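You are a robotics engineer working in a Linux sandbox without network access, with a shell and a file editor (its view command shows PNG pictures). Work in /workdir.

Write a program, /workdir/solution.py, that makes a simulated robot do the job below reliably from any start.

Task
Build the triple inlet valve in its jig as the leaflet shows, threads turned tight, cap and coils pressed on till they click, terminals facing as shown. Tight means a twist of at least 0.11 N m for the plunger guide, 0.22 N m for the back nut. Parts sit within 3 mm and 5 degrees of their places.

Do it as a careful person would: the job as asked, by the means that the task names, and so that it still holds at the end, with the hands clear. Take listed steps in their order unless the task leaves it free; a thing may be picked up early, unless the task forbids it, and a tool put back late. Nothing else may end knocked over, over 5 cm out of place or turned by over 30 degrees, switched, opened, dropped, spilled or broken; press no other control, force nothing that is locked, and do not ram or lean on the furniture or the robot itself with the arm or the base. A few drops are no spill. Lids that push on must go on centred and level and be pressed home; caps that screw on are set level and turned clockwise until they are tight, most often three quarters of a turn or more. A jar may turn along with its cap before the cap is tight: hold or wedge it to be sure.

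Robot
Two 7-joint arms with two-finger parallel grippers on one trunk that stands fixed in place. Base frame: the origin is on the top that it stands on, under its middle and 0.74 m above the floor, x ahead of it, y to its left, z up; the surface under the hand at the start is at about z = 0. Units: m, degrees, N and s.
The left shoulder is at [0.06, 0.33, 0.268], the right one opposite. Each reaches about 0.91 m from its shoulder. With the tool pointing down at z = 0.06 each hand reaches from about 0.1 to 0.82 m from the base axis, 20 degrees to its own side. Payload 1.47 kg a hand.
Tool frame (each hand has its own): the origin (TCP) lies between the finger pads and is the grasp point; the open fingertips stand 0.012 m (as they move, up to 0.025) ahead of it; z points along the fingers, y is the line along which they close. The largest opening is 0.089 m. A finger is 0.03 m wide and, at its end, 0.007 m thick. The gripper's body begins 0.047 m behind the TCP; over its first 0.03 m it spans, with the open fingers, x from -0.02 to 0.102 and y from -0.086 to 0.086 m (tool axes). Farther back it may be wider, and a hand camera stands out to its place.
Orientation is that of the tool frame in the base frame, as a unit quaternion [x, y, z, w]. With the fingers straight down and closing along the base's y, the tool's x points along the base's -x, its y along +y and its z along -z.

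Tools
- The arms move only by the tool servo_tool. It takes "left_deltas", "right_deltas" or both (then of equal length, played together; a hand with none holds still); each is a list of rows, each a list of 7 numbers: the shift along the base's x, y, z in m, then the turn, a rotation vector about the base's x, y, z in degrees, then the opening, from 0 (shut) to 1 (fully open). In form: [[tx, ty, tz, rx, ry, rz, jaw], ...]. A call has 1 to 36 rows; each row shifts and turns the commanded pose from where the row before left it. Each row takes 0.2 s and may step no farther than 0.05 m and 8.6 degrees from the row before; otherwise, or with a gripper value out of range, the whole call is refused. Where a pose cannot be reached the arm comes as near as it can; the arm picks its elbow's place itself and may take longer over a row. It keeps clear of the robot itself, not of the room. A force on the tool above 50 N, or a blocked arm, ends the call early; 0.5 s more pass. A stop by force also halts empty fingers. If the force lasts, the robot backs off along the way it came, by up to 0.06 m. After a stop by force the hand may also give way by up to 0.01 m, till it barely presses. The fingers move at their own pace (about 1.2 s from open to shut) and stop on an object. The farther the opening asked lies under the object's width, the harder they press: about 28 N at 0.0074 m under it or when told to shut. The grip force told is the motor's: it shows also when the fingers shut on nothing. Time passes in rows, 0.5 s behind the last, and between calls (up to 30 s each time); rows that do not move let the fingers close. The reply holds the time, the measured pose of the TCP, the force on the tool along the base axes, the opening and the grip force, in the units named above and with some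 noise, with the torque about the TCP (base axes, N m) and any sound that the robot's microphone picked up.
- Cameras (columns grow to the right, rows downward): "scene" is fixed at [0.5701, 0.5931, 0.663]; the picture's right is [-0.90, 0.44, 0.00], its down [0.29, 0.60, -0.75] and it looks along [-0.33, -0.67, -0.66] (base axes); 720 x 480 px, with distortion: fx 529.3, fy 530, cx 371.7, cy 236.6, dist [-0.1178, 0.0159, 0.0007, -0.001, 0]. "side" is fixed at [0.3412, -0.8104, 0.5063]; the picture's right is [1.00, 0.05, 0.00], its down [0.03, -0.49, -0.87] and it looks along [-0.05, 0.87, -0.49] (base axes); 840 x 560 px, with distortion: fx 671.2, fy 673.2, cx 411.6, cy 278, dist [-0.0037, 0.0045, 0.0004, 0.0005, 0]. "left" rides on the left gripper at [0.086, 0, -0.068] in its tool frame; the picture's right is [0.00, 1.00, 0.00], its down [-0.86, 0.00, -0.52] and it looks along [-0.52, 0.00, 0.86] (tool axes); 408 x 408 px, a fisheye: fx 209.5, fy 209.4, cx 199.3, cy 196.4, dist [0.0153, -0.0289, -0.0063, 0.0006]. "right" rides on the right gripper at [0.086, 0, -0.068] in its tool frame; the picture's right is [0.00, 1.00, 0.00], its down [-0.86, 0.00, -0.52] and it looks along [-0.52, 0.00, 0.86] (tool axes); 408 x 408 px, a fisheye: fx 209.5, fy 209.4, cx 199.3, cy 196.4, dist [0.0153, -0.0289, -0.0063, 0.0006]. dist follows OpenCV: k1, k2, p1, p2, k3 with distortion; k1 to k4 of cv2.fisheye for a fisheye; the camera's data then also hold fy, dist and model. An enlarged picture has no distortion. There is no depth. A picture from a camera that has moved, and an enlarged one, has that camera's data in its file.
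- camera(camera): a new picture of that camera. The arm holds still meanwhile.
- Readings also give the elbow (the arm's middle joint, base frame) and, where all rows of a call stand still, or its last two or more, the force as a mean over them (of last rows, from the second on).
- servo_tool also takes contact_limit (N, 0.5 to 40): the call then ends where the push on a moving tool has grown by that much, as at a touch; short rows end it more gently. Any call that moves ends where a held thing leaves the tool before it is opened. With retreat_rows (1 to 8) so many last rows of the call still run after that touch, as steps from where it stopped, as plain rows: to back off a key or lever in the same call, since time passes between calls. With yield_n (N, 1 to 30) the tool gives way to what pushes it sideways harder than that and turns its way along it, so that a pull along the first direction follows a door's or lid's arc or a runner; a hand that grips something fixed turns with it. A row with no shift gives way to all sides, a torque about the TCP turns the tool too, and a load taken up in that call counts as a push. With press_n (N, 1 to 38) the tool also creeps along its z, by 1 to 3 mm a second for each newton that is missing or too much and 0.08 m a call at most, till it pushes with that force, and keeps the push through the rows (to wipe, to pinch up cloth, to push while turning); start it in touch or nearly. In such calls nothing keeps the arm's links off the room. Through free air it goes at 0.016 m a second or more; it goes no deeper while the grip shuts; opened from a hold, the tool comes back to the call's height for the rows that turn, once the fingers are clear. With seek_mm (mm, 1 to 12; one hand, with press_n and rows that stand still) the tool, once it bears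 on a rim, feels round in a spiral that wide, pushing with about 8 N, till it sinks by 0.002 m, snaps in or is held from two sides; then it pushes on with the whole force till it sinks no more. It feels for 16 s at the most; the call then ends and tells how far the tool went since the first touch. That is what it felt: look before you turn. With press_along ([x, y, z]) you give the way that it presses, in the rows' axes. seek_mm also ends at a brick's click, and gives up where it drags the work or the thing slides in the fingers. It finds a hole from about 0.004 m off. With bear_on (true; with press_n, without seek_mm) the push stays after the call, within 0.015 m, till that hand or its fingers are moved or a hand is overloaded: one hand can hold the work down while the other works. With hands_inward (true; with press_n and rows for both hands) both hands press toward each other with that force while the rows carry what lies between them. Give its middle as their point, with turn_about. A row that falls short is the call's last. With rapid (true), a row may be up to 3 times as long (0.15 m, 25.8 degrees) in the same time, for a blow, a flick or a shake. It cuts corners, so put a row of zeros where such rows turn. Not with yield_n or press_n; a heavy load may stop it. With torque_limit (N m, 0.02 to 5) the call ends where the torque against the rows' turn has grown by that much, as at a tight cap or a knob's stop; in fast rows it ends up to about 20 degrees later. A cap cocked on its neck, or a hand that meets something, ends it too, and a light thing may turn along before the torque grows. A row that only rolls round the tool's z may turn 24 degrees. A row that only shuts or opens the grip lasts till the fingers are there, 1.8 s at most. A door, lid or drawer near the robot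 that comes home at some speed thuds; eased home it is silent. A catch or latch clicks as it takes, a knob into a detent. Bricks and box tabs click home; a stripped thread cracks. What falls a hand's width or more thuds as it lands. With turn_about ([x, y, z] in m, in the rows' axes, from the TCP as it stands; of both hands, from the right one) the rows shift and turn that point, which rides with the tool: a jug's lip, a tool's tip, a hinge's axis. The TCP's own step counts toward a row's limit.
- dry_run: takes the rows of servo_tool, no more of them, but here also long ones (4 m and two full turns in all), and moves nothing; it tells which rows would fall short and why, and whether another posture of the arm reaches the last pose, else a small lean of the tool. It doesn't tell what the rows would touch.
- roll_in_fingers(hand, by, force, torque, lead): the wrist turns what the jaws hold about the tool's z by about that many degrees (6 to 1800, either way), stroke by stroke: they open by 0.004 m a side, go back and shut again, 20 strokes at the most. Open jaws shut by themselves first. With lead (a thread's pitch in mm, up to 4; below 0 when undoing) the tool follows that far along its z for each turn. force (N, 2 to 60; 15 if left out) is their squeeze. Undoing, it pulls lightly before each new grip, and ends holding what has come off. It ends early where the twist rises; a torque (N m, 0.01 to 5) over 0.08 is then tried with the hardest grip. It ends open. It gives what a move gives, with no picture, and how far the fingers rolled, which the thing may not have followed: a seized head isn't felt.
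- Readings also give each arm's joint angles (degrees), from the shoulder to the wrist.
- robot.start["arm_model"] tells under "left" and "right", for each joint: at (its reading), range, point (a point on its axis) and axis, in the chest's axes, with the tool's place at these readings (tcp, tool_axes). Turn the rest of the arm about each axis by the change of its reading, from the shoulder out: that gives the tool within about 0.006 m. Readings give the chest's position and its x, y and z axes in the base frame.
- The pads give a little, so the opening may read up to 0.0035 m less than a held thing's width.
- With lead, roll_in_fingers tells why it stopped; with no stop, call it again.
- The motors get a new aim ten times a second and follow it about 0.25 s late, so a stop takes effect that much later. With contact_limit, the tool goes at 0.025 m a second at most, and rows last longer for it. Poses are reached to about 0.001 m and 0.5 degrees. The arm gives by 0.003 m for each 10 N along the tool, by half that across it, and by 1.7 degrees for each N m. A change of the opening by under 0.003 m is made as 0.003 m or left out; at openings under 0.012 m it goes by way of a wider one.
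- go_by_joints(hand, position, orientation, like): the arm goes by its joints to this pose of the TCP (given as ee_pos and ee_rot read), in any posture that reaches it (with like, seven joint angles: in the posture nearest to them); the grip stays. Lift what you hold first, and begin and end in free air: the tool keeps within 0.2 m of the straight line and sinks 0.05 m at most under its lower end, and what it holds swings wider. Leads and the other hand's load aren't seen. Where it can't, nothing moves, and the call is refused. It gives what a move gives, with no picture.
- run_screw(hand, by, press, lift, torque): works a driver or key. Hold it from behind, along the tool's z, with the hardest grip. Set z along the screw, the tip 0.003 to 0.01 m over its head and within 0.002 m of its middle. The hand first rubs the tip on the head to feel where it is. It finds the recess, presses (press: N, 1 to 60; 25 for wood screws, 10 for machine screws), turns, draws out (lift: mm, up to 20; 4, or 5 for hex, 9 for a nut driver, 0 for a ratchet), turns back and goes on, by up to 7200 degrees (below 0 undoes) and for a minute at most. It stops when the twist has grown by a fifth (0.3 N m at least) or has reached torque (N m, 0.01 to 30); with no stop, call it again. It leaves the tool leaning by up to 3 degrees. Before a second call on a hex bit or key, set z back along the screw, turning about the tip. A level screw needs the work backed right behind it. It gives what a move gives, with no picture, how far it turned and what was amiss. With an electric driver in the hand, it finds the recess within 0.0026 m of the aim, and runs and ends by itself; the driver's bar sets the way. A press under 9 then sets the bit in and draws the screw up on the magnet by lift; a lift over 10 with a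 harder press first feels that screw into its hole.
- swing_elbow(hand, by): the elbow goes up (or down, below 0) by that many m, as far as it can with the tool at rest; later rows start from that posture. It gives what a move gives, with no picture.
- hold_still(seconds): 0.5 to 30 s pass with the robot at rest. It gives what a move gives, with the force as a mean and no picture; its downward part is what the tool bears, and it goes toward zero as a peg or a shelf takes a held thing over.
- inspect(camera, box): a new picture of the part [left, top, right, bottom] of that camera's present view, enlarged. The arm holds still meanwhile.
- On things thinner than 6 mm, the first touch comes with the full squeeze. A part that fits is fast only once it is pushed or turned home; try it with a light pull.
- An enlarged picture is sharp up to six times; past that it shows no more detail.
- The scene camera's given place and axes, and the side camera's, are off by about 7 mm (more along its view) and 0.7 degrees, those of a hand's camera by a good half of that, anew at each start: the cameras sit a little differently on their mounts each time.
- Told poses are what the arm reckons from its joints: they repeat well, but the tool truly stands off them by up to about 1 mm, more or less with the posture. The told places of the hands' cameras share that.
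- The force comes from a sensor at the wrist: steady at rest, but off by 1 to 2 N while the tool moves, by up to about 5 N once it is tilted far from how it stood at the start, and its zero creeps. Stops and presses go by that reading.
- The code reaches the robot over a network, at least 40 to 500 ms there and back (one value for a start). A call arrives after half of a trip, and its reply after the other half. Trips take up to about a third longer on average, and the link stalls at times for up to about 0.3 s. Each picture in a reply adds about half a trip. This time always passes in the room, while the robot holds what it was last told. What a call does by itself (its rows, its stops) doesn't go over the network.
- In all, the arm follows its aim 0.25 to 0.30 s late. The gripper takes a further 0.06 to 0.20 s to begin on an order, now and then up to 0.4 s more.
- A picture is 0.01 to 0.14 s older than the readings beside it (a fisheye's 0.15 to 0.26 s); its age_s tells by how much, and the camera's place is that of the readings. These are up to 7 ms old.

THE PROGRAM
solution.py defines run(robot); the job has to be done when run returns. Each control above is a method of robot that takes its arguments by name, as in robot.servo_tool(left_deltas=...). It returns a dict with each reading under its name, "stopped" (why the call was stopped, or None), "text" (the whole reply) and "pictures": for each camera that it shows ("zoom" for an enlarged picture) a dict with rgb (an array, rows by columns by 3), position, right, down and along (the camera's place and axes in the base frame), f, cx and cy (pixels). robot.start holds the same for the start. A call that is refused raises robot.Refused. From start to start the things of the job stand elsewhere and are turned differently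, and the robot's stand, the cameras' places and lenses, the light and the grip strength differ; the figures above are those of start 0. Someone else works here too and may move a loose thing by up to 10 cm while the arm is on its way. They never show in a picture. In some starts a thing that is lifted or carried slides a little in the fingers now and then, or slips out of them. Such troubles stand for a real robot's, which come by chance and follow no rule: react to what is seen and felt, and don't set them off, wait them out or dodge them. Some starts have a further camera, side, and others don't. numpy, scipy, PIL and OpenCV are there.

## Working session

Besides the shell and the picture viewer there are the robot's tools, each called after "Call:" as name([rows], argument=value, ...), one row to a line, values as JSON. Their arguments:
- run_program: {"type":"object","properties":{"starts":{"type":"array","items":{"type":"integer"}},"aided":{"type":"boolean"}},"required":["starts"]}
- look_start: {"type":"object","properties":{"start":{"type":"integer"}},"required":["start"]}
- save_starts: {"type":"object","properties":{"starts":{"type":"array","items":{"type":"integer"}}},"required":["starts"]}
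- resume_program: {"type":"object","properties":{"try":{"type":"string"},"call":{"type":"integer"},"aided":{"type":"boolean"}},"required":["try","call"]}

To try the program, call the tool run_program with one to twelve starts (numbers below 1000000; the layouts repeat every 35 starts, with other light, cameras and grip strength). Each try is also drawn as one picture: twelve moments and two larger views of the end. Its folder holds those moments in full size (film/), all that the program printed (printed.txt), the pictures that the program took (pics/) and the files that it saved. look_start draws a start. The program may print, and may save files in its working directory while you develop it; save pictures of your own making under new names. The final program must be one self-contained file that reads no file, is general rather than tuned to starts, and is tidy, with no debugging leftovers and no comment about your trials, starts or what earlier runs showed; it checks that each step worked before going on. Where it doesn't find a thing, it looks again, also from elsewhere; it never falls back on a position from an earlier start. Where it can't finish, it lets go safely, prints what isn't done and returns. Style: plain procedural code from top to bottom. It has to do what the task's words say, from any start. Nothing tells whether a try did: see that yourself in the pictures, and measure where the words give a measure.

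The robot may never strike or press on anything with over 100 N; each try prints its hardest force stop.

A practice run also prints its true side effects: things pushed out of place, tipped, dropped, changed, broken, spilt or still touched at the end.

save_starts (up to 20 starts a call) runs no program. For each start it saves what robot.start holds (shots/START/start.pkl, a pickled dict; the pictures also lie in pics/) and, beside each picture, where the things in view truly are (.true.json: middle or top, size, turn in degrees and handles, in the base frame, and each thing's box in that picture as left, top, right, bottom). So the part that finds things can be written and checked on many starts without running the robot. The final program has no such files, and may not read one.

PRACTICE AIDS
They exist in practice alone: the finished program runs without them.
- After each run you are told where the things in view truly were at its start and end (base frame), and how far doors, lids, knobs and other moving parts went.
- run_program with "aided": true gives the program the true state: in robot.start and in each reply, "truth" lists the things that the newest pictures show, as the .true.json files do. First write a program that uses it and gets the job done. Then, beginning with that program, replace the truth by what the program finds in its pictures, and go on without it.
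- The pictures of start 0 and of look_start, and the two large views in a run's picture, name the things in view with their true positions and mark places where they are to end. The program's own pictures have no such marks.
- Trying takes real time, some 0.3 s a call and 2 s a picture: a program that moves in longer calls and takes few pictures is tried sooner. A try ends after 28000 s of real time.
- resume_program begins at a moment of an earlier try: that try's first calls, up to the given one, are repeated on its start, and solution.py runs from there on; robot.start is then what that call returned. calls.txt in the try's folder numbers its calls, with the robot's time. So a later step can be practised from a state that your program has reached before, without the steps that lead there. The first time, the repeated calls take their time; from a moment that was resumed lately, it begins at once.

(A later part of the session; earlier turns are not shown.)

View /tmp/m1013.png

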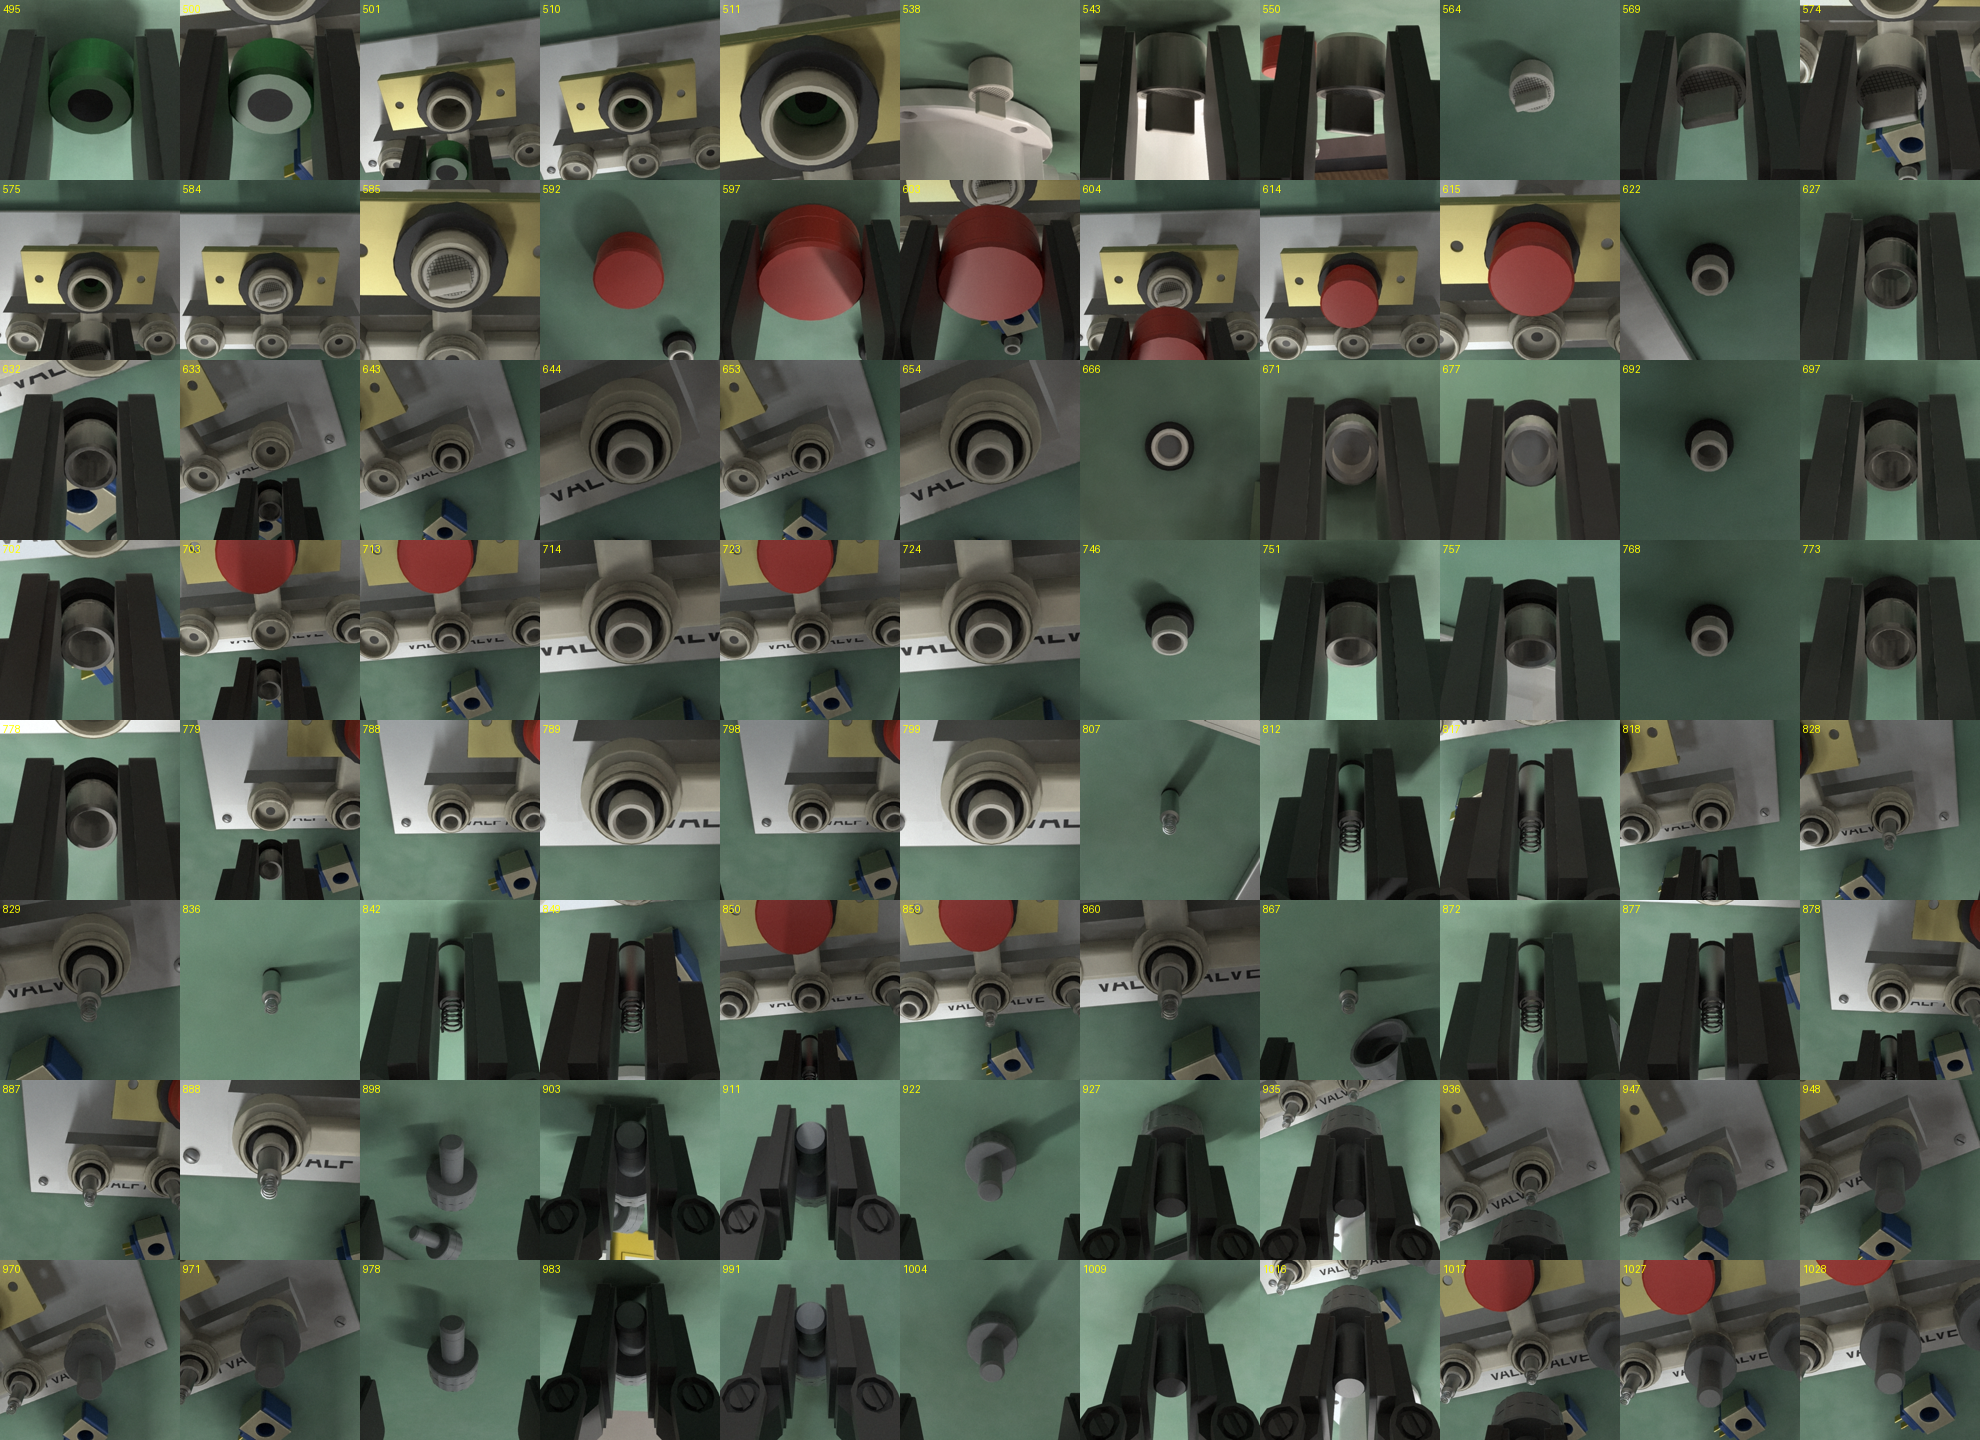

